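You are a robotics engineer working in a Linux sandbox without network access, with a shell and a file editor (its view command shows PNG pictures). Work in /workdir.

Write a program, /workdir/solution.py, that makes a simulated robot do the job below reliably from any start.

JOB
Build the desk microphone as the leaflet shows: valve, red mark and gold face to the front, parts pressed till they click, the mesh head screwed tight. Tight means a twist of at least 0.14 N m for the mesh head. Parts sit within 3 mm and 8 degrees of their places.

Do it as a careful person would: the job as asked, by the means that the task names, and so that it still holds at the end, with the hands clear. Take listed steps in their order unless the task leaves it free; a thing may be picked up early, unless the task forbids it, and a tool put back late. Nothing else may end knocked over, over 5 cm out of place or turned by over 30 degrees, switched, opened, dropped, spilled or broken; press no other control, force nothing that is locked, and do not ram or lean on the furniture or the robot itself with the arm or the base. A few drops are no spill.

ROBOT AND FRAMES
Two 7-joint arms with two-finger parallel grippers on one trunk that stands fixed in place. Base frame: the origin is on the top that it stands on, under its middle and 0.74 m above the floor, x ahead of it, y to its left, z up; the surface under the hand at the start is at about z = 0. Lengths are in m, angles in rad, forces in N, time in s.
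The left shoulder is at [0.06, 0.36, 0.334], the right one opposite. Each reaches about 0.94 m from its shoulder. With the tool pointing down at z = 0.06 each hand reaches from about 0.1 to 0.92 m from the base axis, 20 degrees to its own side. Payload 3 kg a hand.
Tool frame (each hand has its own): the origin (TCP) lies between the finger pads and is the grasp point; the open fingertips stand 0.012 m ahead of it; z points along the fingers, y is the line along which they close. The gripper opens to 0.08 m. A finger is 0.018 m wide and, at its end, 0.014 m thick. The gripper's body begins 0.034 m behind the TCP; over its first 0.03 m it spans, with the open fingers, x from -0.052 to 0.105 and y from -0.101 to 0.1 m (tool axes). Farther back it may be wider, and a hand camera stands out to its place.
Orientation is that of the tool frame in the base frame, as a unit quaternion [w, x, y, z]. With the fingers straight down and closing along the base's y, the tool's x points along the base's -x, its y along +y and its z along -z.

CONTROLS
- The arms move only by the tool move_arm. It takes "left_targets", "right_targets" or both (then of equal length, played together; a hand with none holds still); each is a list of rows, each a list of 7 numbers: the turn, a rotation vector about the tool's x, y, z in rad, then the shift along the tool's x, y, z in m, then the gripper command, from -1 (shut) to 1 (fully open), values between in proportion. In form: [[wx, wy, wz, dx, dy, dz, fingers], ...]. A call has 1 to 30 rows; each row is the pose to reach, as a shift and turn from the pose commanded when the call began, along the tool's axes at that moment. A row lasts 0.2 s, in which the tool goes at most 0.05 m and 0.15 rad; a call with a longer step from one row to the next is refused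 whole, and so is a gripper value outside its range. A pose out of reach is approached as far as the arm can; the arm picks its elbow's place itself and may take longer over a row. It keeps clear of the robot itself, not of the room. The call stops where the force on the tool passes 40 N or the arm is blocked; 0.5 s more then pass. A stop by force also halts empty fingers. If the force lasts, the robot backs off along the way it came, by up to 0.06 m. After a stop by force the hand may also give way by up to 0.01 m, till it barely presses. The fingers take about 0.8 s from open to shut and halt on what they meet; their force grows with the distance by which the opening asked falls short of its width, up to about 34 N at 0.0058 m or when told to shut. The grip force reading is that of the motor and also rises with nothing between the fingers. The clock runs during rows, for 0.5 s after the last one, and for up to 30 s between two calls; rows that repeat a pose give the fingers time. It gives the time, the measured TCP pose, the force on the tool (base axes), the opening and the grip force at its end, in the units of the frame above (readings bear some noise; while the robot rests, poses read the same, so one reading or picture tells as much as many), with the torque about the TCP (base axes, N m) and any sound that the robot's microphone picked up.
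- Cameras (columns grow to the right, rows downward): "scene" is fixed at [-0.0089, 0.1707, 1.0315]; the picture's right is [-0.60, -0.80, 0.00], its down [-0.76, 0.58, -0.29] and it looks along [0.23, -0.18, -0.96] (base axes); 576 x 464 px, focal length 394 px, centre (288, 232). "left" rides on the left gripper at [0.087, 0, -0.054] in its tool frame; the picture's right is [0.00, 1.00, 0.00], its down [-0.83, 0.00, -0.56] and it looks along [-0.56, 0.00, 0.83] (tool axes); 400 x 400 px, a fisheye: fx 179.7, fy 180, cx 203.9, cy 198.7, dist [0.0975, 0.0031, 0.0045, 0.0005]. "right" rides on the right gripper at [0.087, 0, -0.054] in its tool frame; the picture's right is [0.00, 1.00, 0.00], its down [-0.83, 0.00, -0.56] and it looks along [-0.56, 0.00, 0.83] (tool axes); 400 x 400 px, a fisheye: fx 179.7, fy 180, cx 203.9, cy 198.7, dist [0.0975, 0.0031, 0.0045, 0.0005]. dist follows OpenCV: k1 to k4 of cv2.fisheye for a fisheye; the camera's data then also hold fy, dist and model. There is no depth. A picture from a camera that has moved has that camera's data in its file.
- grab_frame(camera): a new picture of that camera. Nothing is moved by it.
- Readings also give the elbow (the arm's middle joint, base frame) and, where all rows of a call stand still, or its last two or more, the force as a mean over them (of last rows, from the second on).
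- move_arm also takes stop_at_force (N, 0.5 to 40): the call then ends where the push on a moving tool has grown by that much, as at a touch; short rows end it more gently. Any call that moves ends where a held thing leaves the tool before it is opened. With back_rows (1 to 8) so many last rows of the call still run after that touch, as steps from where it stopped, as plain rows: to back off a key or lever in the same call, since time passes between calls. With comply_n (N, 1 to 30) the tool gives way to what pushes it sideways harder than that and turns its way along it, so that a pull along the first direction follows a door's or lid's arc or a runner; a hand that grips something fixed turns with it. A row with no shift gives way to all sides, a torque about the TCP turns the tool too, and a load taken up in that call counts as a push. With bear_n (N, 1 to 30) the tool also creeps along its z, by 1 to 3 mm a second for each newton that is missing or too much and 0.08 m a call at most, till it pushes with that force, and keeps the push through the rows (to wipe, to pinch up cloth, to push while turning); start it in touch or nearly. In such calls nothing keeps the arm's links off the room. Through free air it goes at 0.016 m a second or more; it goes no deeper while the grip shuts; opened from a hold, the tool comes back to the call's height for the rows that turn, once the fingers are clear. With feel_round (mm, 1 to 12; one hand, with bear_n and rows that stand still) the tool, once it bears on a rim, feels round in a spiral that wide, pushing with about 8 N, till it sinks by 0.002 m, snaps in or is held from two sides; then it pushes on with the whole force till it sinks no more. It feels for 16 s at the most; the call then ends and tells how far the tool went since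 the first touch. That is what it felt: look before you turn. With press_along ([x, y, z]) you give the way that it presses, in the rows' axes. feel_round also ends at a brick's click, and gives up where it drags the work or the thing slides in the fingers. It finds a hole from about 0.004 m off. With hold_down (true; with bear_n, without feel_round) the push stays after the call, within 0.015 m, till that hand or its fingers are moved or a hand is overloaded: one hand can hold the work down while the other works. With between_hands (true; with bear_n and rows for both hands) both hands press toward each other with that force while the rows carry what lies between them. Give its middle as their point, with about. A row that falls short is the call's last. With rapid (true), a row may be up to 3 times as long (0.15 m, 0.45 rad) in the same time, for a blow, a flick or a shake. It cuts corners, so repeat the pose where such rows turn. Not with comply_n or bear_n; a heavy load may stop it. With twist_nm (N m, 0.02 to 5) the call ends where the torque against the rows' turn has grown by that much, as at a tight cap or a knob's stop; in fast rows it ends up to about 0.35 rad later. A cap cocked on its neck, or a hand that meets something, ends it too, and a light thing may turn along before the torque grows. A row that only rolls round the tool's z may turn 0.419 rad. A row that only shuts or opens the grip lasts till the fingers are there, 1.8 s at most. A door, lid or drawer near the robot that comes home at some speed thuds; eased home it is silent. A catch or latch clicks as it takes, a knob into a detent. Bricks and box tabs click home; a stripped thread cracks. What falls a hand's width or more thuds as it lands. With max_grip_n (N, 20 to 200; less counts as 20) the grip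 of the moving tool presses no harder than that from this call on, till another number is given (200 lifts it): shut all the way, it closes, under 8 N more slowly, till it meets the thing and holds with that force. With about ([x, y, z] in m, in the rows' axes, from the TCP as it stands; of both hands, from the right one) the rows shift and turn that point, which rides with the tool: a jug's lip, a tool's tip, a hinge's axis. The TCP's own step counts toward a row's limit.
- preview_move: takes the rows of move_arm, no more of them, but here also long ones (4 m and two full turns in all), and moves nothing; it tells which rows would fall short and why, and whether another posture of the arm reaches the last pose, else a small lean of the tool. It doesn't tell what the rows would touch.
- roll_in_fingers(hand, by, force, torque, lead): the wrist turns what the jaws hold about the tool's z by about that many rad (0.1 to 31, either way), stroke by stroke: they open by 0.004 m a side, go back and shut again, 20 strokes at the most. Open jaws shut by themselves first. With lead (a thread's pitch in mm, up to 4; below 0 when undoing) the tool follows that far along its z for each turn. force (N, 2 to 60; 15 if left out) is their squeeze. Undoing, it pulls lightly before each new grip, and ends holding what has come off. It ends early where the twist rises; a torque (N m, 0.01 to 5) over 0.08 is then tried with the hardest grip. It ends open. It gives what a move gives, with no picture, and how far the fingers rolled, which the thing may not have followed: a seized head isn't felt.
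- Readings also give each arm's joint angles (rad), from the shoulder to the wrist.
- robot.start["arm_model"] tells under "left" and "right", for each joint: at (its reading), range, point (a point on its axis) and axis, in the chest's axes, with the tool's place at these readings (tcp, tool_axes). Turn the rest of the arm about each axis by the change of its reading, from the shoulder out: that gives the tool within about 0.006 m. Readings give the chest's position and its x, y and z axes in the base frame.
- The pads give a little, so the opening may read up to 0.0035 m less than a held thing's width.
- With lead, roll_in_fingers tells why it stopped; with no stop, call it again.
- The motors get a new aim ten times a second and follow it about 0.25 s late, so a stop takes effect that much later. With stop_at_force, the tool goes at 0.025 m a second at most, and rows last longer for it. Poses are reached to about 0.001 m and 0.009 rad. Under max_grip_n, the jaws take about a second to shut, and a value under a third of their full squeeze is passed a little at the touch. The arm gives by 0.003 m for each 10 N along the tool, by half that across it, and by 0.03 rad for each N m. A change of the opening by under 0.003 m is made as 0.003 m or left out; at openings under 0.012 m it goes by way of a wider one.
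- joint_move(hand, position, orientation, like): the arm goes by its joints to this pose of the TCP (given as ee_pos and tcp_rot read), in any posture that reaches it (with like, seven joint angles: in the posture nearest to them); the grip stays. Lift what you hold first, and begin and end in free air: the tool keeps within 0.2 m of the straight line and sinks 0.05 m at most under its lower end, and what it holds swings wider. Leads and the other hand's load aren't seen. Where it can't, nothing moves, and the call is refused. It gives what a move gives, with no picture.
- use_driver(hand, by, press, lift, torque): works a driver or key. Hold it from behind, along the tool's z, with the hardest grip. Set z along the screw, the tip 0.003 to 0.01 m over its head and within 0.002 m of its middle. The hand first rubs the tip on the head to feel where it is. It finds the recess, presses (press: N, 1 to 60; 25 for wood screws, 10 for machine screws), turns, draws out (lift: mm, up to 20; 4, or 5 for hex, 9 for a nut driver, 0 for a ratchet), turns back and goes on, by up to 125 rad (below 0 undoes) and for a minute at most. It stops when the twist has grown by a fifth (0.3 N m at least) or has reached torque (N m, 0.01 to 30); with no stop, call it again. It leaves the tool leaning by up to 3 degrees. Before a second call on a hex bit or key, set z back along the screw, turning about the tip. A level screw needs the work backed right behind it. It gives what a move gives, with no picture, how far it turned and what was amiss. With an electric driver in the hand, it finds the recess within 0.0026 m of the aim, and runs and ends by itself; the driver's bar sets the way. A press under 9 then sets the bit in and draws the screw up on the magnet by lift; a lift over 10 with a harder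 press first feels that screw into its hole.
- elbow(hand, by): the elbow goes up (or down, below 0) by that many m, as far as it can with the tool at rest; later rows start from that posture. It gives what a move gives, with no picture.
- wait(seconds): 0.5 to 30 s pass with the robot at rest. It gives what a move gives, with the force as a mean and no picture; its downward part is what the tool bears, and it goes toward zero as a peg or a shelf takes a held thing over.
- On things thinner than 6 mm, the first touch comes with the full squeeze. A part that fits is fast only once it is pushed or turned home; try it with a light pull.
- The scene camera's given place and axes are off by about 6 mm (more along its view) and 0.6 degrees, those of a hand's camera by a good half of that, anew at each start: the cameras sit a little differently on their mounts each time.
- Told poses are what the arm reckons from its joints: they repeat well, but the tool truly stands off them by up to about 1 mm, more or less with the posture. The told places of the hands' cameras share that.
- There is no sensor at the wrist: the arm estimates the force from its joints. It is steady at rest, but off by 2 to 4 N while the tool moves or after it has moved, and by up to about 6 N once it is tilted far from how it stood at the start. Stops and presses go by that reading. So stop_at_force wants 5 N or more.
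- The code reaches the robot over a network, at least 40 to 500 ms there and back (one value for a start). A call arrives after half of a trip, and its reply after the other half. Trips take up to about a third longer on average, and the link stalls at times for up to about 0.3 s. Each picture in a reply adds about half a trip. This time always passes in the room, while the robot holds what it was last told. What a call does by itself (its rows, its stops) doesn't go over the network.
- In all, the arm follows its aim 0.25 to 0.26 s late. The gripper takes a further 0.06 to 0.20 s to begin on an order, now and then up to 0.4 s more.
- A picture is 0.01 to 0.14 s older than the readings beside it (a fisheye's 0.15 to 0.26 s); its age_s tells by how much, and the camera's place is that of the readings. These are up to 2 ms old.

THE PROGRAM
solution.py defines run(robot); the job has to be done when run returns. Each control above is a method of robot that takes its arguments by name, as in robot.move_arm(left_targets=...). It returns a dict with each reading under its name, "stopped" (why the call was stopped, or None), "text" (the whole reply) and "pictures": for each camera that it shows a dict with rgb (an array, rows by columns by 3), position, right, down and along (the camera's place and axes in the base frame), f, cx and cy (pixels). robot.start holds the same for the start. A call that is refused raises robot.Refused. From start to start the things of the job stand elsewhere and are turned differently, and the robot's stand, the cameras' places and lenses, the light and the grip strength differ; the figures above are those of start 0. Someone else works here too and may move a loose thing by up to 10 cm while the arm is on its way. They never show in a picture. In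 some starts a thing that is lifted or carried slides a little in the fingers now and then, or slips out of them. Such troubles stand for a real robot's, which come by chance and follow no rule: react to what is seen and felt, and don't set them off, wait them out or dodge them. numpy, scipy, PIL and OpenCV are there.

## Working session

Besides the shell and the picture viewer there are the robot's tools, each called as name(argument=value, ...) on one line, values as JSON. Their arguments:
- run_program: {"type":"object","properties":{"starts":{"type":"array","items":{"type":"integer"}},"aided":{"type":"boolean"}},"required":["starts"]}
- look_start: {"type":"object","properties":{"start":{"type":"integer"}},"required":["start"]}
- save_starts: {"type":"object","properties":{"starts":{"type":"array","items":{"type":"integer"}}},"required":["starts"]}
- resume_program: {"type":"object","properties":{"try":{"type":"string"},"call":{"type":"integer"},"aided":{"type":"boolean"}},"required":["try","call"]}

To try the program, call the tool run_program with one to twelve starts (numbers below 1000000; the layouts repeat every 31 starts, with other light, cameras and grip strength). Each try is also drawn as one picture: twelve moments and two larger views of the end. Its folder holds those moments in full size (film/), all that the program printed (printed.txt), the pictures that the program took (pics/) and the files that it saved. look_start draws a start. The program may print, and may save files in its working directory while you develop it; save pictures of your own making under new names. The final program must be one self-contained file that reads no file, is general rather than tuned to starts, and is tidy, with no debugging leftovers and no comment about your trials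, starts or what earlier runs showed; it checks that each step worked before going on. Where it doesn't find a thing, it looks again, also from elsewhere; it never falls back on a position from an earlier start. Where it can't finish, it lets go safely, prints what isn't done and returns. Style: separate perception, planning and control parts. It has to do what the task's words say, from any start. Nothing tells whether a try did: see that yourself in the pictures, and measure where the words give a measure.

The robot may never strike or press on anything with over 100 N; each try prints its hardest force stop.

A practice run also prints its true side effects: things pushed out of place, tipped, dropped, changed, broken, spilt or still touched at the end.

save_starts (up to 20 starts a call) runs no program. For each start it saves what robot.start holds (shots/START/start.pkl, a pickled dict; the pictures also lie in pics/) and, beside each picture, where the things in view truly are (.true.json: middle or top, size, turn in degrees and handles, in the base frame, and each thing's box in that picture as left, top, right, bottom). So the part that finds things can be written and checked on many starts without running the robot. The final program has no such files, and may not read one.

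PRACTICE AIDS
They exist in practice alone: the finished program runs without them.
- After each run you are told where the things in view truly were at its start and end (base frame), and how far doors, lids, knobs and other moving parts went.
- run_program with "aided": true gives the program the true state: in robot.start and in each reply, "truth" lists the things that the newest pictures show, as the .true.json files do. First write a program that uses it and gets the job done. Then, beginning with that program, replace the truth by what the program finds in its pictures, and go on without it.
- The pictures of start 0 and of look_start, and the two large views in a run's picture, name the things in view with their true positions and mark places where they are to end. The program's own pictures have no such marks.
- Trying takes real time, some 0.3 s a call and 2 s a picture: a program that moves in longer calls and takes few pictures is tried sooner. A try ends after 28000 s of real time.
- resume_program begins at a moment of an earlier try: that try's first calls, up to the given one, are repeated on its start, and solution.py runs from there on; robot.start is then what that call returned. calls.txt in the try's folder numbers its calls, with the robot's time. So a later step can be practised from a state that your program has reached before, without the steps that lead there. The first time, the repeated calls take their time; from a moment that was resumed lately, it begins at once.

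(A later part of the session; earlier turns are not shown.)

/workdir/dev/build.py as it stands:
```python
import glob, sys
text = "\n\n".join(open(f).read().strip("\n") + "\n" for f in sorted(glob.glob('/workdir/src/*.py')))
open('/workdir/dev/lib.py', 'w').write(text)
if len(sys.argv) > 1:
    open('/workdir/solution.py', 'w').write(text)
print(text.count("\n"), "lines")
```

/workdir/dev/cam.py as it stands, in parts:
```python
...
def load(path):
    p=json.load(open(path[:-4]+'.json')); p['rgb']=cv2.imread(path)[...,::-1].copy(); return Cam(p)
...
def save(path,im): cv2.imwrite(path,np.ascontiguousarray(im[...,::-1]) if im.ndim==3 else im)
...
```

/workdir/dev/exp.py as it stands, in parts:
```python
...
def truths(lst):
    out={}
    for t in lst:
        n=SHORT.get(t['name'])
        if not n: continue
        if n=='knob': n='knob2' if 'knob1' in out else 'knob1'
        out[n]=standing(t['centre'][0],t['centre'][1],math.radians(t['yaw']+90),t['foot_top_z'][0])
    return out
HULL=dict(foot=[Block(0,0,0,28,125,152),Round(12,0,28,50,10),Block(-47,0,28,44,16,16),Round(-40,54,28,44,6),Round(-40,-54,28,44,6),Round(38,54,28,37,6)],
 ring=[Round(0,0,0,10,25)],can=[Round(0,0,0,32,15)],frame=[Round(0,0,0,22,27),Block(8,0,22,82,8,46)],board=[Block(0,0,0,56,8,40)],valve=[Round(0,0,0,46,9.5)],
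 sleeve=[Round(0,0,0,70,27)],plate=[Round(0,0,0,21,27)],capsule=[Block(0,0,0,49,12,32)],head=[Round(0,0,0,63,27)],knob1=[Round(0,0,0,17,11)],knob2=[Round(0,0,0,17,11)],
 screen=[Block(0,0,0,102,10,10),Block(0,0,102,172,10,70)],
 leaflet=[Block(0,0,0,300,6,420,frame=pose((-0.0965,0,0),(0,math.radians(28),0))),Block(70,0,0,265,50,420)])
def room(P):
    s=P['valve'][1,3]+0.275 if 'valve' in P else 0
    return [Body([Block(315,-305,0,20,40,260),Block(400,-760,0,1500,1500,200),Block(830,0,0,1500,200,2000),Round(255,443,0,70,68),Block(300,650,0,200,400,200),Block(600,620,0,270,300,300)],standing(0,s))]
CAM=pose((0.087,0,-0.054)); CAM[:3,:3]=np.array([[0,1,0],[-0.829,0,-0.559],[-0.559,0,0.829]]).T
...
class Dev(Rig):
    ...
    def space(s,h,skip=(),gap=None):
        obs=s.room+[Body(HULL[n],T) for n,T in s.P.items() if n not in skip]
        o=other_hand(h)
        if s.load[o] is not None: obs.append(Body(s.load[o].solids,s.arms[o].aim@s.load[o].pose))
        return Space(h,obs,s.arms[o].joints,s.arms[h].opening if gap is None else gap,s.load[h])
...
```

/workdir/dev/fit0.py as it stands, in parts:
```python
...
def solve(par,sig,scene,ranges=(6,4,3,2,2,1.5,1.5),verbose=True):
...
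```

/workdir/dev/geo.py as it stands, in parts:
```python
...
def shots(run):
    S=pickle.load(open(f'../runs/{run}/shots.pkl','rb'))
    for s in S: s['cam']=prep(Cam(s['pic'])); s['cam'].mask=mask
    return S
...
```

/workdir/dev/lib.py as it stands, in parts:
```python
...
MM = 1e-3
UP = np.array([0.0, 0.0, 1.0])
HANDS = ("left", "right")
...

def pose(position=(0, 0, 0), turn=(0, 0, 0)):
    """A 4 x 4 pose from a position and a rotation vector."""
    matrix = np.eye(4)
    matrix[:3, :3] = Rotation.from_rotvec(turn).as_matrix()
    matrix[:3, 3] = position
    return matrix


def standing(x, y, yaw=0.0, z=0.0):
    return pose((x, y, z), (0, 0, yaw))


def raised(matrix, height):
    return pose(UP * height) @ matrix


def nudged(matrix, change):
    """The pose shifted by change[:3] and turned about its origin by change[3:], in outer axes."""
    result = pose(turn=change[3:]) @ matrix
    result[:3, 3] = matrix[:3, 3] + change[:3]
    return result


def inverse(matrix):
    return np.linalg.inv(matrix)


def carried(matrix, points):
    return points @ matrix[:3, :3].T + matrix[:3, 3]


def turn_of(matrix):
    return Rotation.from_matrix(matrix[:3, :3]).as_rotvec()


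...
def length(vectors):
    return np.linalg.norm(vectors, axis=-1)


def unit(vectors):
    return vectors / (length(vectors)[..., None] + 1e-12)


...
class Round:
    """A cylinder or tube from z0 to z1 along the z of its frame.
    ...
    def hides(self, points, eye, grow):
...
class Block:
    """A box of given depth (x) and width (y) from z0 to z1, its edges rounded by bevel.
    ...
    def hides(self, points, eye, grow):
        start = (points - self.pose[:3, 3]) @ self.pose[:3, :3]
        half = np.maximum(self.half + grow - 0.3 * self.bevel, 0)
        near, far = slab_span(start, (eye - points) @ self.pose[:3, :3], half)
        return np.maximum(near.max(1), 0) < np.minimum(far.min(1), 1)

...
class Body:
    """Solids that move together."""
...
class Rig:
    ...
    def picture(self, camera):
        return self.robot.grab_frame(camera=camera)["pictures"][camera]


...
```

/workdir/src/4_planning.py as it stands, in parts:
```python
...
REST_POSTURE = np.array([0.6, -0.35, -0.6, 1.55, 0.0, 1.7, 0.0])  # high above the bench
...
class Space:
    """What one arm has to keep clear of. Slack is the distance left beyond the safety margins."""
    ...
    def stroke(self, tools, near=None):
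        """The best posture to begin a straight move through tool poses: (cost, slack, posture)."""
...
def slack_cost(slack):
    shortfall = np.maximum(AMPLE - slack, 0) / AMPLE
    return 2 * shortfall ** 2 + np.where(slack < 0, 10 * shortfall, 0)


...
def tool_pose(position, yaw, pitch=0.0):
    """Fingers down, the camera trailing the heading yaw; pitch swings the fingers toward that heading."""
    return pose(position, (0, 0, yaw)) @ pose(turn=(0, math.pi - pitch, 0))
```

View /workdir/dev/m.png

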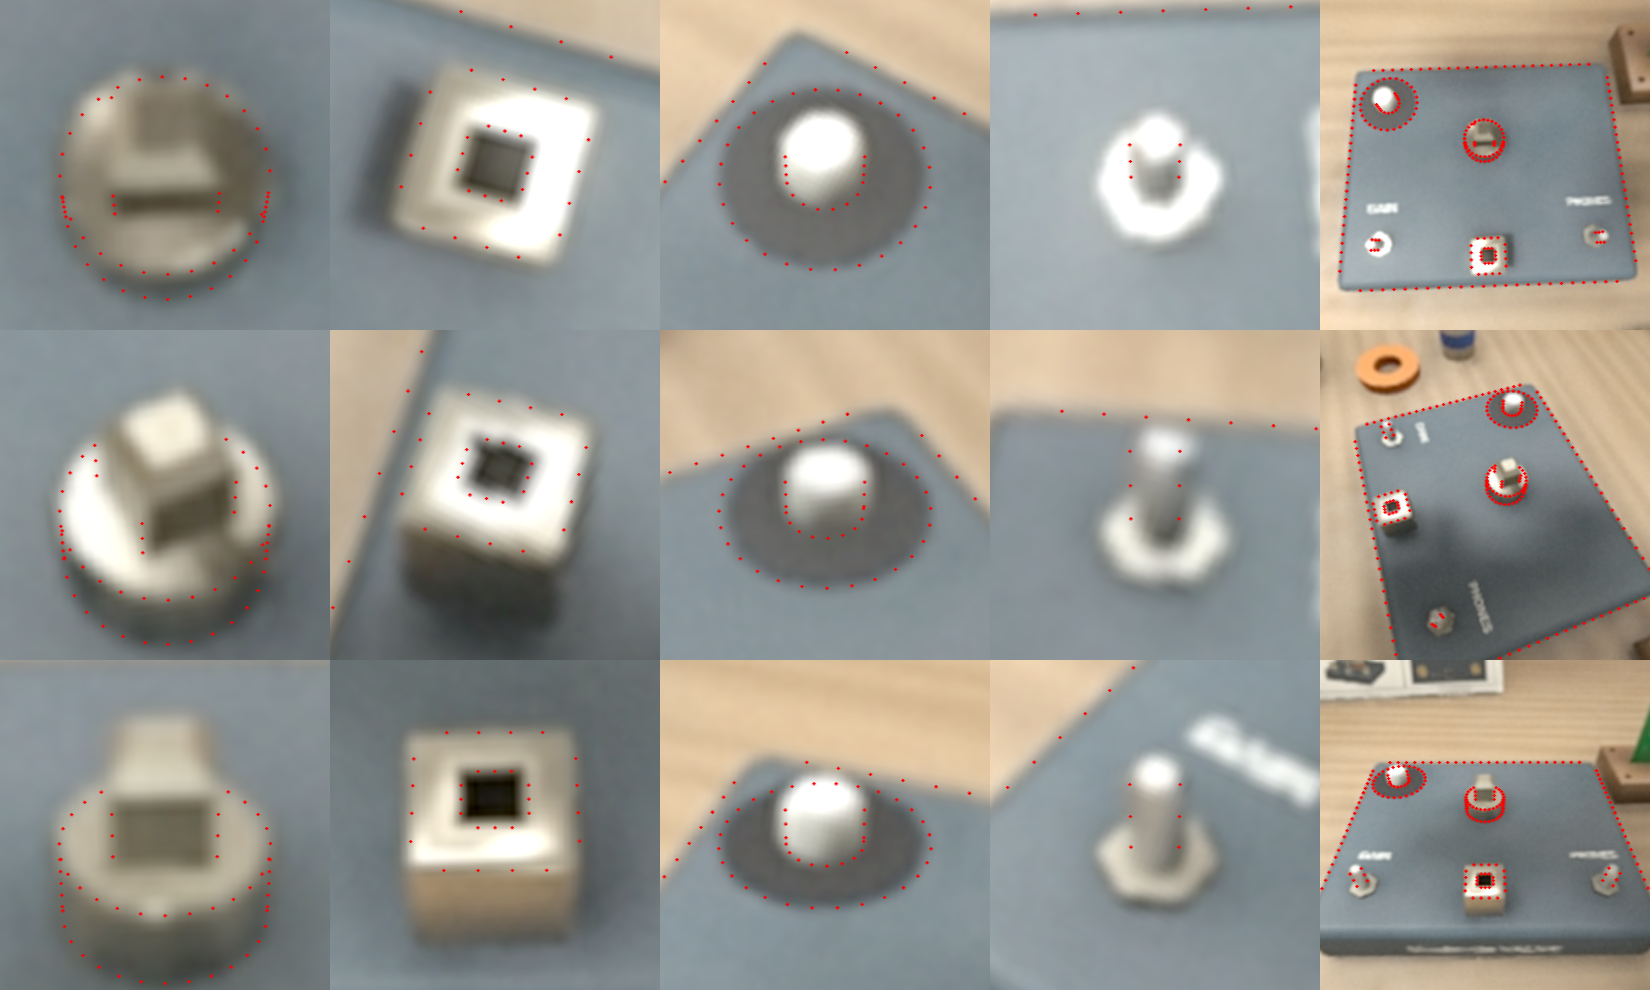

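```bash
cd /workdir; cat > src/3_perception.py <<'EOF'
# ======================================================================================
# Perception
# ======================================================================================

class View:
    """A picture and its camera. mount takes the camera's told pose to its true one."""

    def __init__(self, picture, mount=np.eye(4), blockers=()):
        axes = np.column_stack([picture["right"], picture["down"], picture["along"]])
        self.told = pose(picture["position"], Rotation.from_matrix(axes).as_rotvec())
        self.pose, self.blockers = self.told @ mount, list(blockers)
        self.focal = np.array([picture["f"], picture.get("fy", picture["f"])])
        self.centre = np.array([picture["cx"], picture["cy"]])
        self.lens = np.array(picture["dist"]) if picture.get("model") == "fisheye" else None
        self.rgb = np.asarray(picture["rgb"], np.float32) / 255
        self.tones = cv2.GaussianBlur(np.sqrt(self.rgb + 0.01) * 255, (0, 0), 0.7)

    @property
    def eye(self):
        return self.pose[:3, 3]

    def project(self, points, camera=None):
        camera = self.pose if camera is None else camera
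        local = (points - camera[:3, 3]) @ camera[:3, :3]
        if self.lens is None:
            return self.centre + self.focal * local[..., :2] / np.maximum(local[..., 2:], 1e-6)
        radius = length(local[..., :2]) + 1e-12
        angle = np.arctan2(radius, local[..., 2])
        bent = angle * (1 + np.polyval([*self.lens[::-1], 0], angle ** 2))
        return self.centre + self.focal * local[..., :2] * (bent / radius)[..., None]

    def covers(self, pixels):
        size = np.array(self.rgb.shape[1::-1])
        inside = ((pixels > 3) & (pixels < size - 4)).all(-1)
        return inside if self.lens is None else inside & (length(pixels - self.centre) < 205)

    def sees(self, points, own=()):
        """Which points are in the picture, clear of the blockers and not behind the bodies they lie on."""
        seen = self.covers(self.project(points))
        for body, grow in [(body, 1.5 * MM) for body in self.blockers] + [(body, -0.15 * MM) for body in own]:
            seen &= ~body.hides(points, self.eye, grow)
        return seen

    def outline(self, body, spacing=4):
        """The body's visible edges, a point every few pixels: points and directions in its own frame."""
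        eye = carried(inverse(body.pose), self.eye)
        edges = [solid.edges(eye, spacing * length(eye - solid.pose[:3, 3]) / self.focal[0])
                 for solid in body.solids if solid.show]
        points, directions = (np.vstack(column) for column in zip(*edges))
        seen = self.sees(carried(body.pose, points), [body])
        return points[seen], directions[seen]

    def normals(self, points, directions):
        along = unit(self.project(points + 0.1 * MM * directions) - self.project(points))
        return np.stack([-along[..., 1], along[..., 0]], -1)

    def nearest_edges(self, pixels, normals, reach):
        """The strongest edge within reach of each pixel along its normal, and a weight for it."""
        steps = np.arange(-reach - 1, reach + 1.01, 0.25)
        lines = pixels[:, None] + normals[:, None] * steps[:, None]
        aside = normals[:, None, ::-1] * (1, -1)
        tones = sum(sample(self.tones, lines + k * aside, cv2.INTER_CUBIC) for k in (-1, 0, 1)) / 3
        slope, steps = length(tones[:, 4:] - tones[:, :-4]), steps[3:-3]
        before, here, after = slope[:, :-2], slope[:, 1:-1], slope[:, 2:]
        merit = np.where((here >= before) & (here > after), here * np.exp(-(steps / reach) ** 2), 0)
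        best = np.arange(len(pixels)), merit.argmax(1)
        curvature = np.minimum(before[best] - 2 * here[best] + after[best], -1e-6)
        offset = steps[best[1]] + np.clip(0.125 * (before[best] - after[best]) / curvature, -0.25, 0.25)
        return pixels + normals * offset[:, None], np.clip((here[best] - 3) / 9, 0, 1) * (merit[best] > 0)


def sample(image, pixels, method=cv2.INTER_LINEAR):
    """The image's values at a two-dimensional array of pixels."""
    return cv2.remap(image, pixels.astype(np.float32), None, method, borderMode=cv2.BORDER_REPLICATE)


@dataclass
class Fit:
    pose: np.ndarray
    mount: np.ndarray   # further correction of the camera's pose
    support: float      # share of the visible edge points that the pictures bear out
    count: int          # number of visible edge points


def freedom(x=0.0, y=0.0, z=0.0, roll=0.0, pitch=0.0, yaw=0.0, axes=np.eye(4)):
    """How far a pose may well be off: one row for each way in which it may shift or turn."""
    rows = np.diag([x, y, z, roll, pitch, yaw]) @ np.kron(np.eye(2), axes[:3, :3].T)
    return rows[rows.any(1)]


def fit(views, body, free, mount_free=freedom(), reaches=(4, 3, 2, 1.5, 1.5)):
    """Moves a body, and the camera on its mount, until the body's edges meet those in the views."""
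    amounts = np.zeros(len(free) + len(mount_free))

    def arranged(amounts):
        mount = amounts[len(free):] @ mount_free
        return nudged(body.pose, amounts[:len(free)] @ free), pose(mount[:3], mount[3:])

    def misfit(amounts):
        place, mount = arranged(amounts)
        return np.concatenate([((view.project(carried(place, points), view.pose @ mount) - found) * normals).sum(1)
                               for view, points, found, normals, _ in matches])

    for reach in reaches:
        (place, mount), matches = arranged(amounts), []
        for view in views:
            seen_as = view.pose @ inverse(view.pose @ mount) @ place
            points, directions = view.outline(Body(body.solids, seen_as))
            if len(points):
                outer = carried(seen_as, points)
                normals = view.normals(outer, directions @ seen_as[:3, :3].T)
                found, weights = view.nearest_edges(view.project(outer), normals, reach)
                matches.append((view, points, found, normals, weights))
        if not matches:
            return Fit(body.pose, np.eye(4), 0.0, 0)
        errors, weights = misfit(amounts), np.concatenate([match[4] for match in matches])
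        slopes = np.column_stack([(misfit(amounts + step) - errors) / 0.01 for step in 0.01 * np.eye(len(amounts))])
        change = np.zeros_like(amounts)
        for _ in range(8):
            trust = weights / (1 + ((errors + slopes @ change) / (0.3 * reach)) ** 2)
            change = -np.linalg.solve(slopes.T @ (slopes * trust[:, None]) + np.eye(len(amounts)),
                                      slopes.T @ (trust * errors) + amounts)
        amounts = amounts + change
    borne_out = (np.abs(misfit(amounts)) < 0.9) * np.minimum(2 * weights, 1)
    return Fit(*arranged(amounts), float(borne_out.mean()), len(weights))
EOF
cat > src/2_kit.py <<'EOF'
# ======================================================================================
# The kit
# ======================================================================================

FOOT = [Block(0, 0, 0, 28, 124.5, 151.7, bevel=4, show="to"), Round(38, 54, 27, 28.2, 16, show="t"),
        Round(38, 54, 28, 35, 6, show="sb"), Round(12, 0, 28, 38, 10.4, show="ts"), Block(12, 0, 38, 50, 10, 10),
        Block(-47, 0, 28, 44, 16, 16, show="t"), Round(-40, 54, 28, 44, 2.5), Round(-40, -54, 28, 44, 2.5)]
GRIPPER = [Block(0, 0, -100, -34, 44, 204)]


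def gripper_solids(gap):
    side = gap / 2 / MM
    return GRIPPER + [Block(0, sign * (side + out), z0, z1, depth, width) for sign in (1, -1)
                      for out, z0, z1, depth, width in ((7, -8, 12, 18, 14), (15, -34, -6, 21, 24))]
EOF
python dev/build.py; cd dev; cat >> exp.py <<'EOF'
def views_of(S,idx,mount=np.eye(4)):
    return [View(S[i]['pic'],mount,[Body(gripper_solids(S[i]['gaps'][S[i]['hand']]),S[i]['tools'][S[i]['hand']])]) for i in idx]
MOUNT=freedom(.004,.004,.004,.007,.007,.007)
def calibrate(S,idx,T):
    f=fit(views_of(S,idx),Body(FOOT[:1],T),freedom(.003,.003,.001,yaw=.03),MOUNT,(12,8,6,4,3))
    g=fit(views_of(S,idx,f.mount),Body(FOOT,f.pose),freedom(.003,.003,.001,yaw=.03),MOUNT,(3,2,1.5,1.5)); g.mount=f.mount@g.mount
    return g
def ps(T): return '%s %s'%((T[:3,3]*1000).round(2),np.degrees(turn_of(T)).round(2))
EOF
cat > t5.py <<'EOF'
from exp import *
S=pickle.load(open('../runs/009_start9/shots.pkl','rb'))
for idx in(range(6),range(6,12)):
    t=time.time(); f=calibrate(S,idx,standing(.248,-.082,-0.035)); print(ps(f.pose),ps(f.mount),f.support,f.count,time.time()-t)
    for i in list(idx)+([17,18,20] if idx[0]==0 else []):
        g=fit(views_of(S,[i],f.mount),Body(FOOT,f.pose),freedom(.003,.003,.003,yaw=.03)); print(i,ps(g.pose),round(g.support,2),g.count)
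EOF
python t5.py
```

```text
733 lines
[248.43 -82.8    4.2 ] [ 0.    0.   -1.64] [-0.27  1.04  0.55] [-0.12  0.04  0.12] 0.9095695614814758 1196 0.16405248641967773
0 [248.3  -82.84   3.94] [ 0.    0.   -1.69] 1.0 209
1 [249.22 -82.95   4.83] [ 0.    0.   -1.54] 0.96 204
2 [248.53 -82.55   4.42] [ 0.    0.   -1.51] 0.99 211
3 [247.57 -82.64   3.91] [ 0.    0.   -1.65] 0.89 171
4 [248.37 -82.7    4.59] [ 0.   0.  -1.6] 0.97 197
5 [248.4  -83.01   4.26] [ 0.    0.   -1.71] 0.99 205
17 [248.23 -83.35   3.72] [ 0.   0.  -1.6] 0.97 61
18 [248.32 -83.31   3.38] [ 0.    0.   -1.67] 0.95 61
20 [248.01 -83.57   3.7 ] [ 0.    0.   -1.53] 0.93 61
[247.43 -82.82   0.03] [ 0.    0.   -1.76] [ 2.48  0.76 -3.93] [-0.14  0.45 -0.08] 0.9265186786651611 1098 0.15523552894592285
6 [247.4  -82.61   0.58] [ 0.    0.   -1.58] 0.97 200
7 [247.7  -82.82  -0.12] [ 0.    0.   -1.95] 0.93 168
8 [247.31 -82.91   0.14] [ 0.    0.   -1.81] 0.97 174
9 [247.75 -82.44  -0.21] [ 0.   0.  -1.9] 0.86 167
10 [247.31 -82.97  -0.93] [ 0.    0.   -1.74] 0.96 189
11 [247.41 -82.82   0.06] [ 0.    0.   -1.74] 0.98 197
```

```bash
cd /workdir/dev; sed -i 's/freedom(.003,.003,.001,yaw=.03),MOUNT/freedom(.003,.003,yaw=.03),MOUNT/g' exp.py; python t5.py; cat > look.py <<'EOF'
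from exp import *
import cam as C
def virt(v,target,half,n=420,up=UP,bodies=(),g=0.7,ticks=True):
    "perspective view from the camera toward target; plane through target, scale in mm"
    target=np.array(target,float); d=unit(target-v.eye); L=length(target-v.eye); r=unit(np.cross(d,up)); dn=np.cross(d,r); s=2*half/n
    j,i=np.meshgrid(np.arange(n)-(n-1)/2,np.arange(n)-(n-1)/2)
    im=sample(v.rgb,v.project(target+j[...,None]*r*s+i[...,None]*dn*s),cv2.INTER_CUBIC); im=np.clip(np.maximum(im,0)**g*265,0,255).astype(np.uint8)
    for b in bodies:
        P=carried(b.pose,v.outline(b,2.5)[0]) if isinstance(b,Body) else np.atleast_2d(b)
        q=P-v.eye; q=q*(L/(q@d))[:,None]; uv=np.stack([q@r,q@dn],1)/s+(n-1)/2
        for p in uv: cv2.circle(im,tuple((p*16).astype(int)),16,(255,0,0),-1,cv2.LINE_AA,4)
    return im
def ortho(v,o,ex,ey,w,h,k=8,g=0.7):
    "picture warped on a plane; o origin (m), ex, ey unit axes, w=(lo,hi), h=(lo,hi) in mm; ey up"
    X,Y=np.meshgrid(np.arange(w[0]*k,w[1]*k)/k,np.arange(h[1]*k,h[0]*k,-1)/k)
    im=sample(v.rgb,v.project(np.array(o)+X[...,None]*np.array(ex)*MM+Y[...,None]*np.array(ey)*MM),cv2.INTER_CUBIC); im=np.clip(np.maximum(im,0)**g*265,0,255).astype(np.uint8)
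    for x in range(-(-w[0]//5)*5,w[1],5):
        u=int((x-w[0])*k); cv2.line(im,(u,0),(u,8),(255,0,0),1); cv2.putText(im,str(x),(u-8,20),0,0.36,(255,0,0),1)
        for y in range(-(-h[0]//5)*5,h[1],5): cv2.circle(im,(u,int((h[1]-y)*k)),1,(255,0,0),-1)
    for y in range(-(-h[0]//5)*5,h[1],5):
        u=int((h[1]-y)*k); cv2.line(im,(0,u),(8,u),(255,0,0),1); cv2.putText(im,str(y),(10,u+4),0,0.36,(255,0,0),1)
    return im
def side(v,T,w,h,k=8,g=0.7):
    "vertical plane through the axis of pose T, facing the camera"
    ex=unit(np.cross(T[:3,3]-v.eye,T[:3,2])); return ortho(v,T[:3,3],ex,T[:3,2],w,h,k,g)
def row(ims):
    H=max(i.shape[0] for i in ims); return np.hstack([np.pad(i,((0,H-i.shape[0]),(0,4),(0,0))) for i in ims])
def col(ims):
    W=max(i.shape[1] for i in ims); return np.vstack([np.pad(i,((0,4),(0,W-i.shape[1]),(0,0))) for i in ims])
def show(im): C.save('/workdir/dev/m.png',im)
def run_views(run,cal,T):
    S=pickle.load(open(f'/workdir/runs/{run}/shots.pkl','rb')); M={}
    for h,idx in cal.items(): M[h]=calibrate(S,idx,T).mount
    return S,[views_of(S,[i],M.get(s['hand'],np.eye(4)))[0] for i,s in enumerate(S)],M
EOF
cat > t6.py <<'EOF'
from look import *
S,V,M=run_views('009_start9',dict(left=range(6),right=range(6,12)),standing(.248,-.082,-0.035))
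t=S[26]['tools']['left']; Tv=standing(t[0,3],t[1,3],0,t[2,3]-0.034)
t=S[19]['tools']['left']; Tb=standing(t[0,3],t[1,3],0,t[2,3]-0.046)
X=np.array([1,0,0]);Y=np.array([0,1,0])
show(col([row([side(V[26],Tv,(-20,20),(-10,60)),side(V[19],Tb,(-20,20),(-10,60)),side(V[22],standing(.315,-.275),(-20,20),(0,70)),ortho(V[22],(.309,-.33,0),-Y,UP,(-25,25),(0,70)),ortho(V[13],(.315,-.21,0),-Y,UP,(-30,30),(0,70))]),
 row([ortho(V[16],(.315,-.21,0),Y,UP,(-30,30),(0,70)),ortho(V[22],(.315,-.405,0),-Y,UP,(-45,45),(0,185),3),ortho(V[21],(.315,-.3,.02),-Y,X,(-130,130),(-30,30),4)])]))
EOF
python t6.py
```

```text
[248.47 -82.78   0.  ] [ 0.    0.   -1.51] [-0.5  -1.97  3.56] [-0.13  0.14  0.07] 0.8619347214698792 1197 0.16632556915283203
0 [247.18 -82.8   -0.16] [ 0.   0.  -1.6] 0.99 209
1 [249.19 -82.98   0.57] [ 0.    0.   -1.44] 0.95 204
2 [248.51 -82.52   0.18] [ 0.    0.   -1.41] 0.99 211
3 [248.63 -82.64  -0.22] [ 0.    0.   -1.53] 0.88 171
4 [248.38 -82.73   0.34] [ 0.   0.  -1.5] 0.97 197
5 [248.41 -82.97  -0.  ] [ 0.   0.  -1.6] 0.99 205
17 [248.06 -82.71  -0.56] [ 0.    0.   -1.51] 0.98 61
18 [248.11 -82.68  -0.93] [ 0.    0.   -1.57] 0.92 61
20 [247.84 -82.94  -0.6 ] [ 0.    0.   -1.44] 0.92 61
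[247.43 -82.82   0.  ] [ 0.    0.   -1.75] [ 2.47  0.75 -3.89] [-0.14  0.45 -0.09] 0.9305277466773987 1098 0.15361595153808594
6 [247.39 -82.6    0.54] [ 0.    0.   -1.56] 0.96 200
7 [247.71 -82.75  -0.18] [ 0.    0.   -1.96] 0.93 168
8 [247.31 -82.92   0.1 ] [ 0.    0.   -1.81] 0.96 174
9 [247.78 -82.45  -0.26] [ 0.    0.   -1.88] 0.85 167
10 [247.31 -82.98  -0.96] [ 0.    0.   -1.74] 0.97 189
11 [247.42 -82.82   0.02] [ 0.    0.   -1.74] 0.98 197
```

View /workdir/dev/m.png

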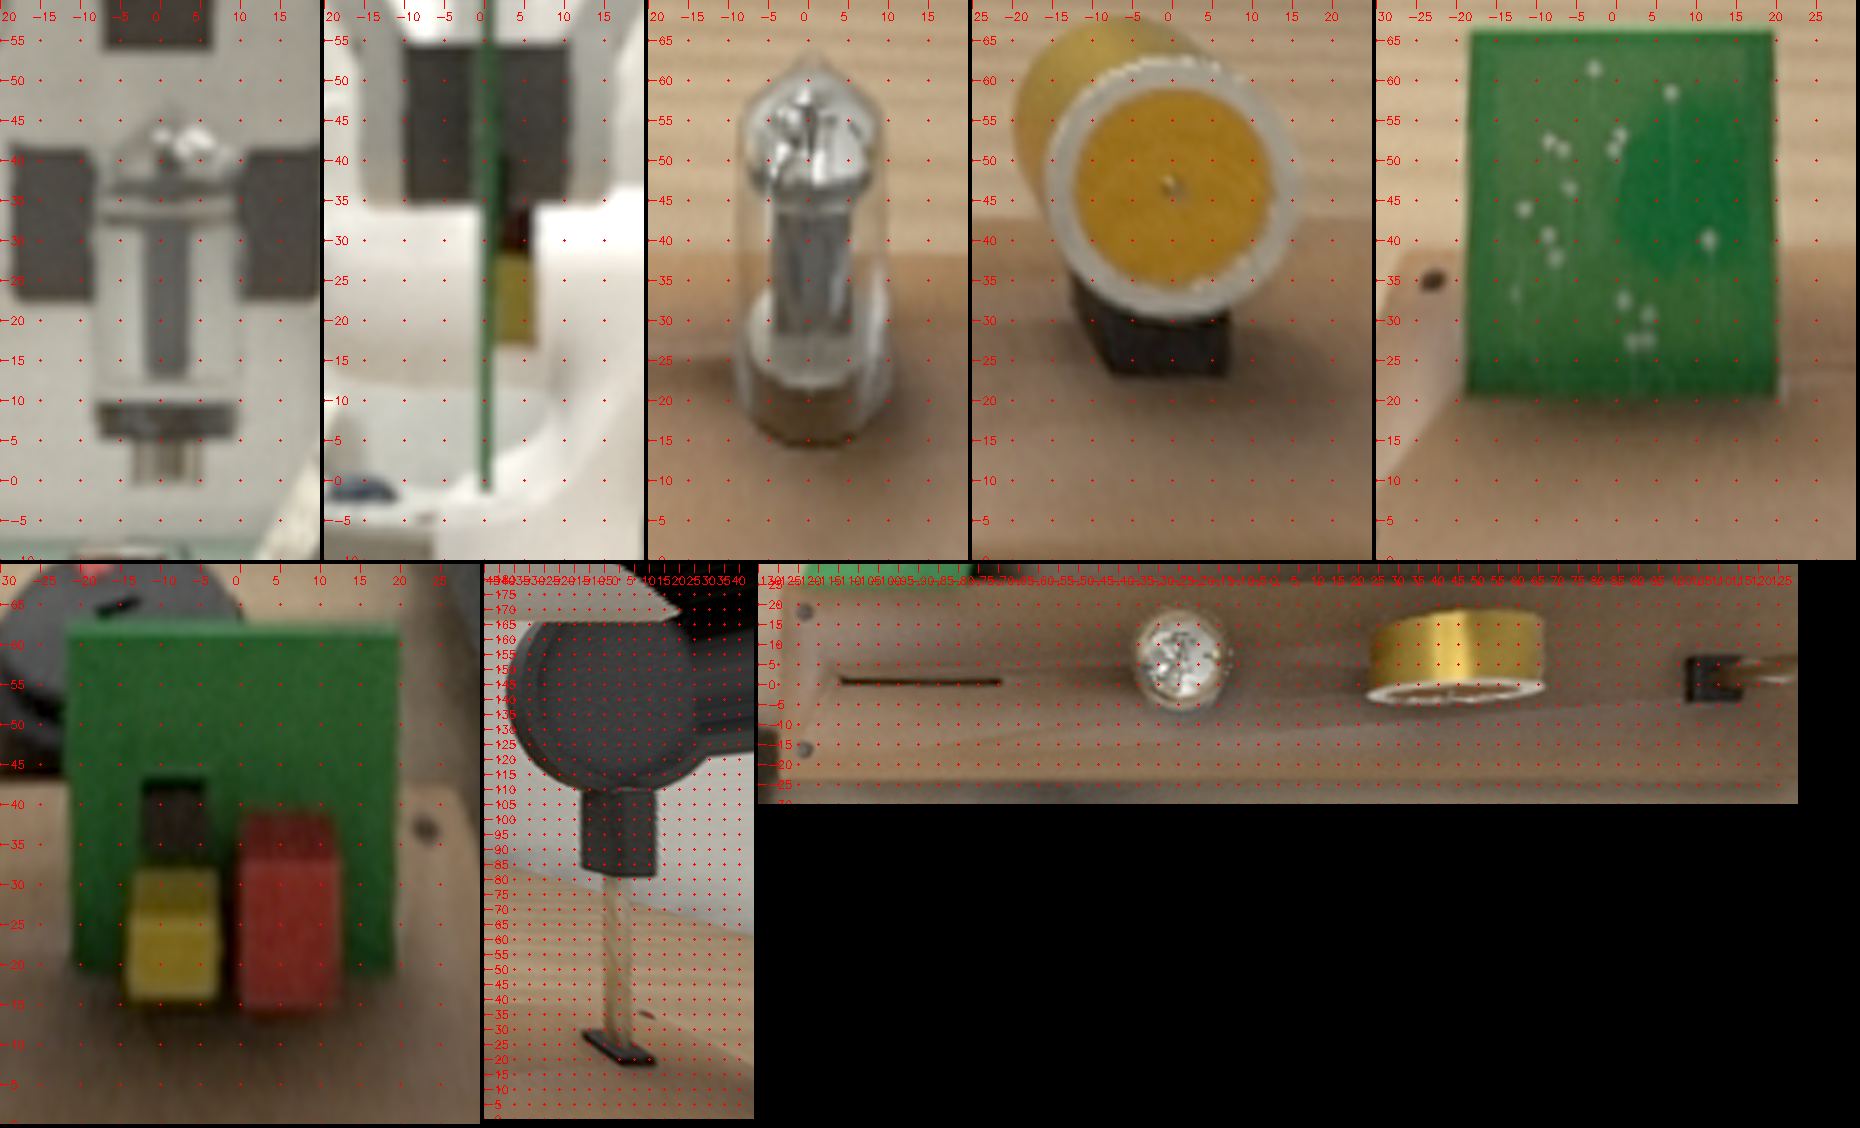

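```bash
cd /workdir/dev; cat > t7.py <<'EOF'
from look import *
S,V,M=run_views('009_start9',dict(left=range(6),right=range(6,12)),standing(.248,-.082,-0.035))
T=standing(.128,-.164,math.radians(-13)); Tp=standing(.252,-.234,math.radians(28))
ex,ey=T[:3,0],T[:3,1]
top=lambda v,T,z,k=7: ortho(v,T[:3,3]+UP*z*MM,-T[:3,1],T[:3,0],(-32,32),(-32,32),k)
show(col([row([virt(V[i],T[:3,3]+UP*.04,.055,500) for i in(31,32,15)]+[virt(V[15],Tp[:3,3]+UP*.01,.04,400)]),
 row([top(V[31],T,82),top(V[31],T,20),top(V[12],Tp,21),side(V[14],Tp,(-32,32),(-25,45),7)])]))
EOF
python t7.py
```

```text
(no output)
```

View /workdir/dev/m.png

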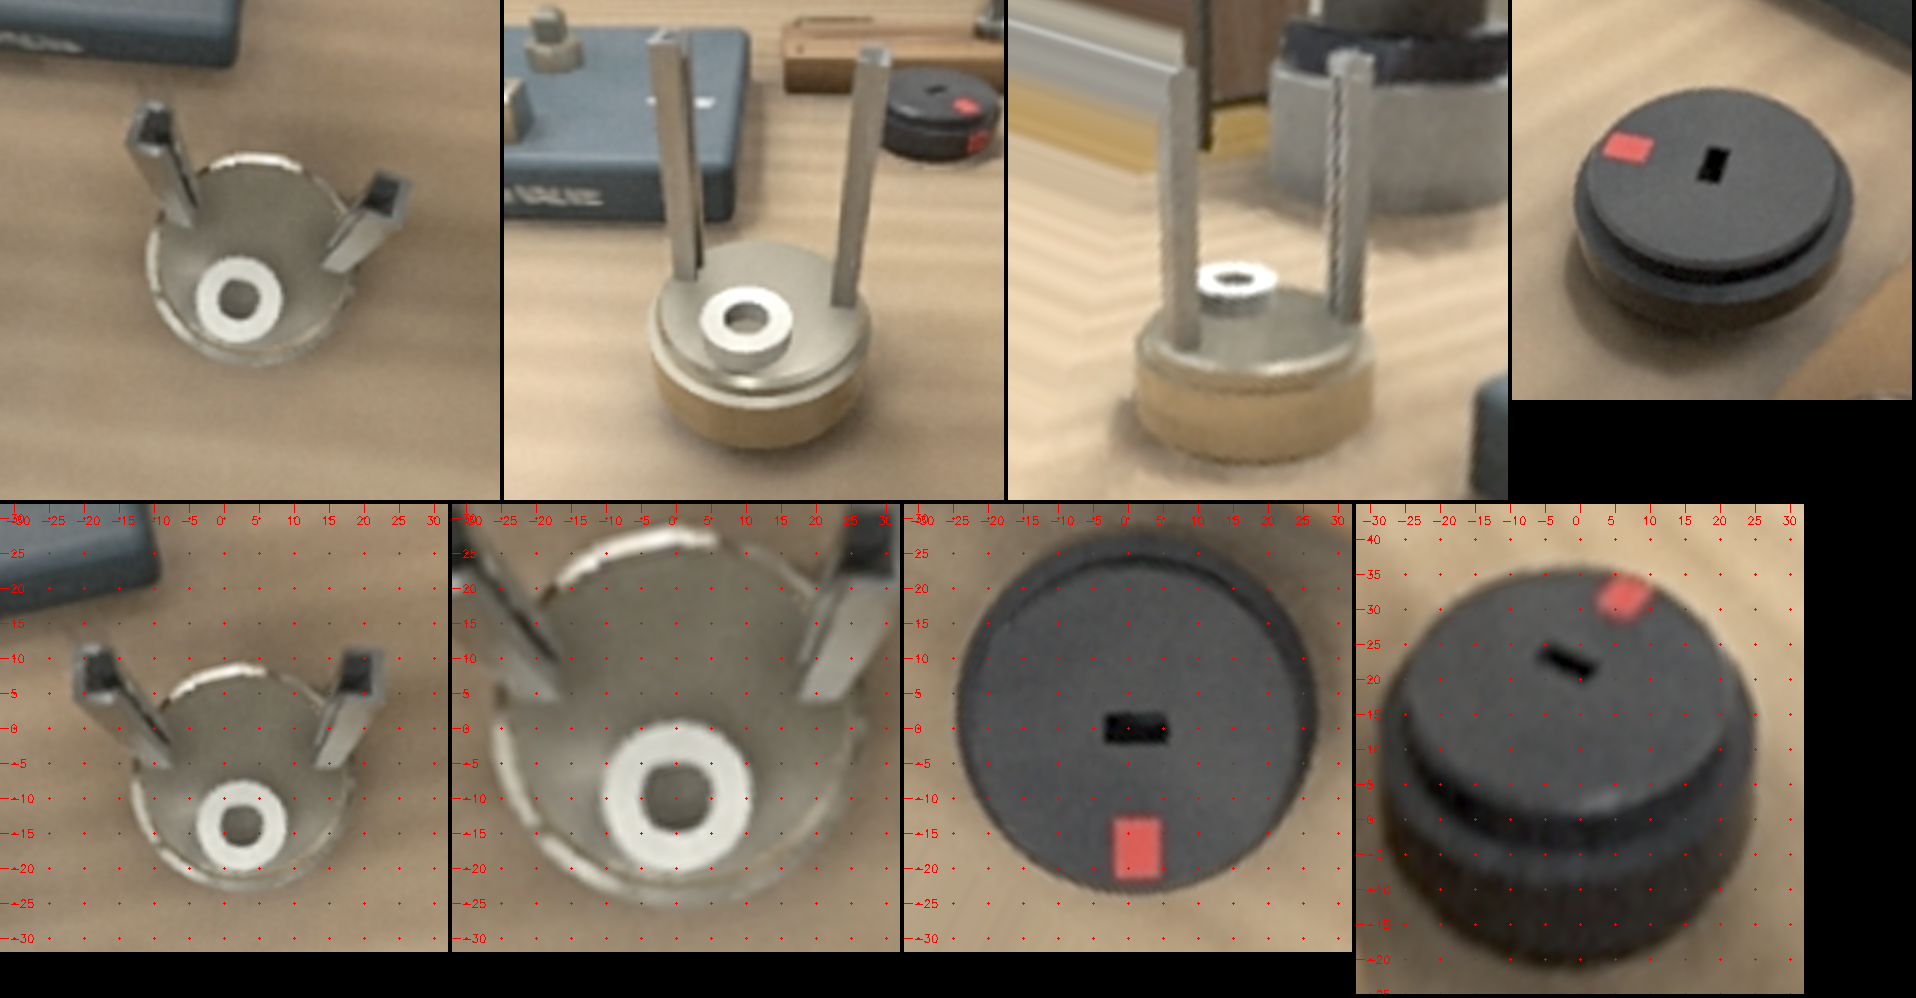

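```bash
cd /workdir; cat > src/2_kit.py <<'EOF'
# ======================================================================================
# The kit
# ======================================================================================

FACING = pose(turn=(0, math.pi / 2, 0))  # for solids whose axis runs from front to back
ANY_SIDE = tuple(range(0, 360, 15))


@dataclass(frozen=True, eq=False)
class Part:
    name: str
    solids: list
    seat: tuple = (0, 0, 0)      # its place when home, in the foot's frame (mm)
    entry: float = 0             # how far above the seat it meets what takes it (mm)
    grip: tuple = (0, 0, 0)      # where the fingers hold it (mm)
    width: float = 0             # its width there (mm)
    headings: tuple = ANY_SIDE   # from where the hand may take it (degrees)
    keyed: bool = False          # whether its turn about z matters
    sunk: float = 0              # how deep it stands in the rack (mm)

    def at(self, place):
        return Body(self.solids, place)


FOOT = Part("foot", [
    Block(0, 0, 0, 28, 124.5, 151.7, bevel=4, show="to"), Round(38, 54, 27, 28.2, 16, show="t"),
    Round(38, 54, 28, 35, 6, show="sb"), Round(12, 0, 28, 38, 10.4, show="ts"), Block(12, 0, 38, 50, 10, 10),
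    Block(-47, 0, 28, 44, 16, 16, show="t"), Round(-40, 54, 28, 44, 2.5), Round(-40, -54, 28, 44, 2.5)], keyed=True)
RING = Part("damper ring", [Round(0, 0, 0, 10, 25, hole=11, show="tbsh")],
            seat=(12, 0, 28), entry=22, grip=(0, 0, 14), width=50)
CAN = Part("transformer can", [Round(0, 0, 0, 32, 15, show="tbs")],
           seat=(38, 54, 28), entry=8, grip=(0, 0, 24), width=30)
FRAME = Part("frame", [
    Round(0, 0, 0, 14, 27, show="bs"), Round(0, 0, 14, 20, 24.5), Round(-11, 0, 20, 25, 10, hole=4.7, show="th"),
    Block(8, 20, 20, 82, 7, 5, show="so"), Block(8, -20, 20, 82, 7, 5, show="so")],
    seat=(12, 0, 38), entry=12, grip=(8, 0, 68), width=45, headings=(0, 180), keyed=True)
BOARD = Part("green board", [Block(0, 0, 0, 56, 1.6, 40, show="tso"), Block(3.5, 0, 15, 35, 5.5, 27)],
             seat=(20, 0, 58), entry=62, grip=(0, 0, 50), width=1.6, headings=(90, 270), keyed=True, sunk=12)
VALVE = Part("glass valve", [Round(0, 0, 0, 5, 4.5), Round(0, 0, 5, 10, 9, show="bs"), Round(0, 0, 10, 42, 9.3, show="s")],
             seat=(1, 0, 58), entry=5, grip=(0, 0, 36), width=19, sunk=5)
SLEEVE = Part("body sleeve", [Round(0, 0, 0, 70, 27, hole=25, show="tbsh")],
              seat=(12, 0, 52), entry=68, grip=(0, 0, 58), width=54)
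PLATE = Part("head plate", [
    Round(0, 0, 0, 5, 24.5), Round(0, 0, 5, 15, 27, show="tbs"), Round(0, 0, 15, 21, 23.5, show="t"),
    Block(0, 0, 20, 21.1, 4, 9, show="t"), Block(-17.5, 0, 20, 21.1, 9, 6.5, show="t")],
    seat=(12, 0, 117), entry=5, grip=(0, 0, 19), width=54, keyed=True)
CAPSULE = Part("gold capsule", [
    Block(0, 0, 0, 8, 3.6, 8.6), Block(0, 0, 8, 18, 10, 15, show="so"), Round(-33, 0, -6, 6, 16, show="tbs", frame=FACING)],
    seat=(12, 0, 130), entry=8, grip=(0, 0, 38), width=12, headings=(90, 270), keyed=True, sunk=8)
HEAD = Part("mesh head", [Round(0, 0, 0, 55, 27, show="bs"), Round(0, 0, 55, 63, 17)],
            seat=(12, 0, 132), entry=48, grip=(0, 0, 45), width=54)
KNOB_SOLIDS = [Round(0, 0, 0, 17, 11, show="tbs")]
KNOBS = [Part(f"{label} knob", KNOB_SOLIDS, seat=(-40, side, 31), entry=13, grip=(0, 0, 16), width=22)
         for label, side in (("gain", 54), ("phones", -54))]
SCREEN = Part("pop screen", [
    Block(0, 0, 0, 75, 5, 5, show="so"), Block(0, 0, 15, 17, 11, 14, show="t"), Block(0, 0, 75, 103, 10, 24, show="sbo"),
    Round(-137, 0, -2.5, 2.5, 35, show="tb", frame=FACING)],
    seat=(-47, 0, 29), entry=15, grip=(0, 0, 160), width=5, headings=(90, 270), keyed=True, sunk=15)
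STEPS = [RING, CAN, FRAME, BOARD, VALVE, SLEEVE, PLATE, CAPSULE, HEAD, *KNOBS, SCREEN]

GRIPPER = [Block(0, 0, -100, -34, 44, 204)]


def gripper_solids(gap):
    side = gap / 2 / MM
    return GRIPPER + [Block(0, sign * (side + out), z0, z1, depth, width) for sign in (1, -1)
                      for out, z0, z1, depth, width in ((7, -8, 12, 18, 14), (15, -34, -6, 21, 24))]
EOF
cat >> src/4_planning.py <<'EOF'


PITCHES = tuple(math.radians(angle) for angle in (0, 10, -10, 20, -20, 30, -30, -40))
HOVER = 0.012  # a carried part waits this far above where it first meets its place


@dataclass
class Stroke:
    """A straight way down: from a posture at some height to the tool pose low."""
    low: np.ndarray
    height: float
    posture: np.ndarray
    cost: float
    slack: float


def pick_opening(part):
    return min(0.08, (part.width + 16) * MM)


def release_opening(part):
    return min(0.08, (part.width + 10) * MM)


def grip_pose(part, heading, pitch):
    """The tool in the part's frame. A leaning finger is raised so that its tip gets no lower."""
    dip = 12 * math.cos(pitch) + 9 * abs(math.sin(pitch)) - 12
    return tool_pose(np.array(part.grip) * MM + UP * max(dip, 0) * MM, math.radians(heading), pitch)


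def best_stroke(space, low, height, near=None):
    tools = np.array([raised(low, height * share) for share in (1, 0.66, 0.33, 0)])
    tool_slack = space.tool_slack(tools).min()
    if tool_slack < -0.003:
        return Stroke(low, height, None, math.inf, tool_slack)
    cost, arm_slack, posture = space.stroke(tools[[0, 3]] if height < 0.1 else tools, near)
    if arm_slack < -0.003:
        return Stroke(low, height, None, math.inf, arm_slack)
    return Stroke(low, height, posture, cost + float(slack_cost(tool_slack)), min(tool_slack, arm_slack))


def plan_transfer(part, source, target, source_space, target_space, heights, pitches=PITCHES):
    """The best pair of strokes to take a part at source and set it at target: (cost, take, set)."""
    best = (math.inf, None, None)
    for pitch in pitches:
        grips = [grip_pose(part, heading, pitch) for heading in part.headings]
        takes = [best_stroke(source_space, source @ grip, heights[0]) for grip in grips]
        if min(take.cost for take in takes) >= best[0]:
            continue
        sets = [best_stroke(target_space, target @ grip, heights[1]) for grip in grips]
        pairs = zip(takes, sets) if part.keyed else [[min(s, key=lambda s: s.cost) for s in (takes, sets)]]
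        for take, set_down in pairs:
            cost = take.cost + set_down.cost + 3 * pitch ** 2
            if cost < best[0]:
                best = (cost, take, set_down)
    return best
EOF
python dev/build.py; cd dev; python - <<'EOF'
import re
s=open('exp.py').read()
s=s.replace("Body(FOOT[:1],T)","Body(FOOT.solids[:1],T)").replace("Body(FOOT,f.pose)","FOOT.at(f.pose)")
s=s.replace("def room(P):","PART=dict(foot=FOOT,ring=RING,can=CAN,frame=FRAME,board=BOARD,valve=VALVE,sleeve=SLEEVE,plate=PLATE,capsule=CAPSULE,head=HEAD,knob1=KNOBS[0],knob2=KNOBS[1],screen=SCREEN)\nHULL.update({k:v.solids for k,v in PART.items()})\ndef room(P):")
s=s.replace("    return out\n","    if 'board' in out and abs(out['board'][0,3]-0.32)<0.004: out['board'][0,3]-=0.004\n    return out\n",1)
s=s.replace("Block(315,-305,0,20,40,260)","Block(315,-305,0,20,48,260)")
open('exp.py','w').write(s)
EOF
cat > t8.py <<'EOF'
from exp import *
import json
for k in eval(sys.argv[1]):
    P=truths(json.load(open(f'../shots/{k}/pics/000_scene.true.json'))['things'])
    for c in('left','right'):
        for n,T in truths(json.load(open(f'../shots/{k}/pics/000_{c}.true.json'))['things']).items():
            if not n.startswith('knob'): P.setdefault(n,T)
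    if len(P)<14: print(k,'missing',set(HULL)-set(P))
    R=room(P); out=[]; t=time.time()
    for n in 'ring can frame board valve sleeve plate capsule head knob1 knob2 screen'.split():
        if n not in P: continue
        part=PART[n]; seat=P['foot']@pose(np.array(part.seat)*MM); res=[]
        for h in HANDS:
            a=Space(h,R+[Body(HULL[m],T) for m,T in P.items()],REST_POSTURE,pick_opening(part))
            b=Space(h,R+[Body(HULL[m],T) for m,T in P.items() if m!=n],REST_POSTURE,release_opening(part))
            res.append((*plan_transfer(part,P[n],seat,a,b,(0.05,part.entry*MM+0.03)),h))
        c,tk,st,h=min(res,key=lambda r:r[0])
        if tk is None: out.append(f'{n}:NONE')
        else:
            pitch=math.degrees(math.asin(tk.low[2,0]))
            out.append(f'{n}:{h[0]}{-pitch:.0f}/{c:.1f}/{tk.slack*1000:.0f},{st.slack*1000:.0f}')
        P[n]=seat
    print(k,' '.join(out),'%.0fs'%(time.time()-t),flush=True)
EOF
python t8.py "range(0,31,2)" > a.txt & python t8.py "range(1,31,2)" > b.txt; wait; cat a.txt b.txt | sort -n
```

```text
842 lines
Still running in the background as job /tmp/bash_jobs.1000/504230efba5a (pid 2054).
```

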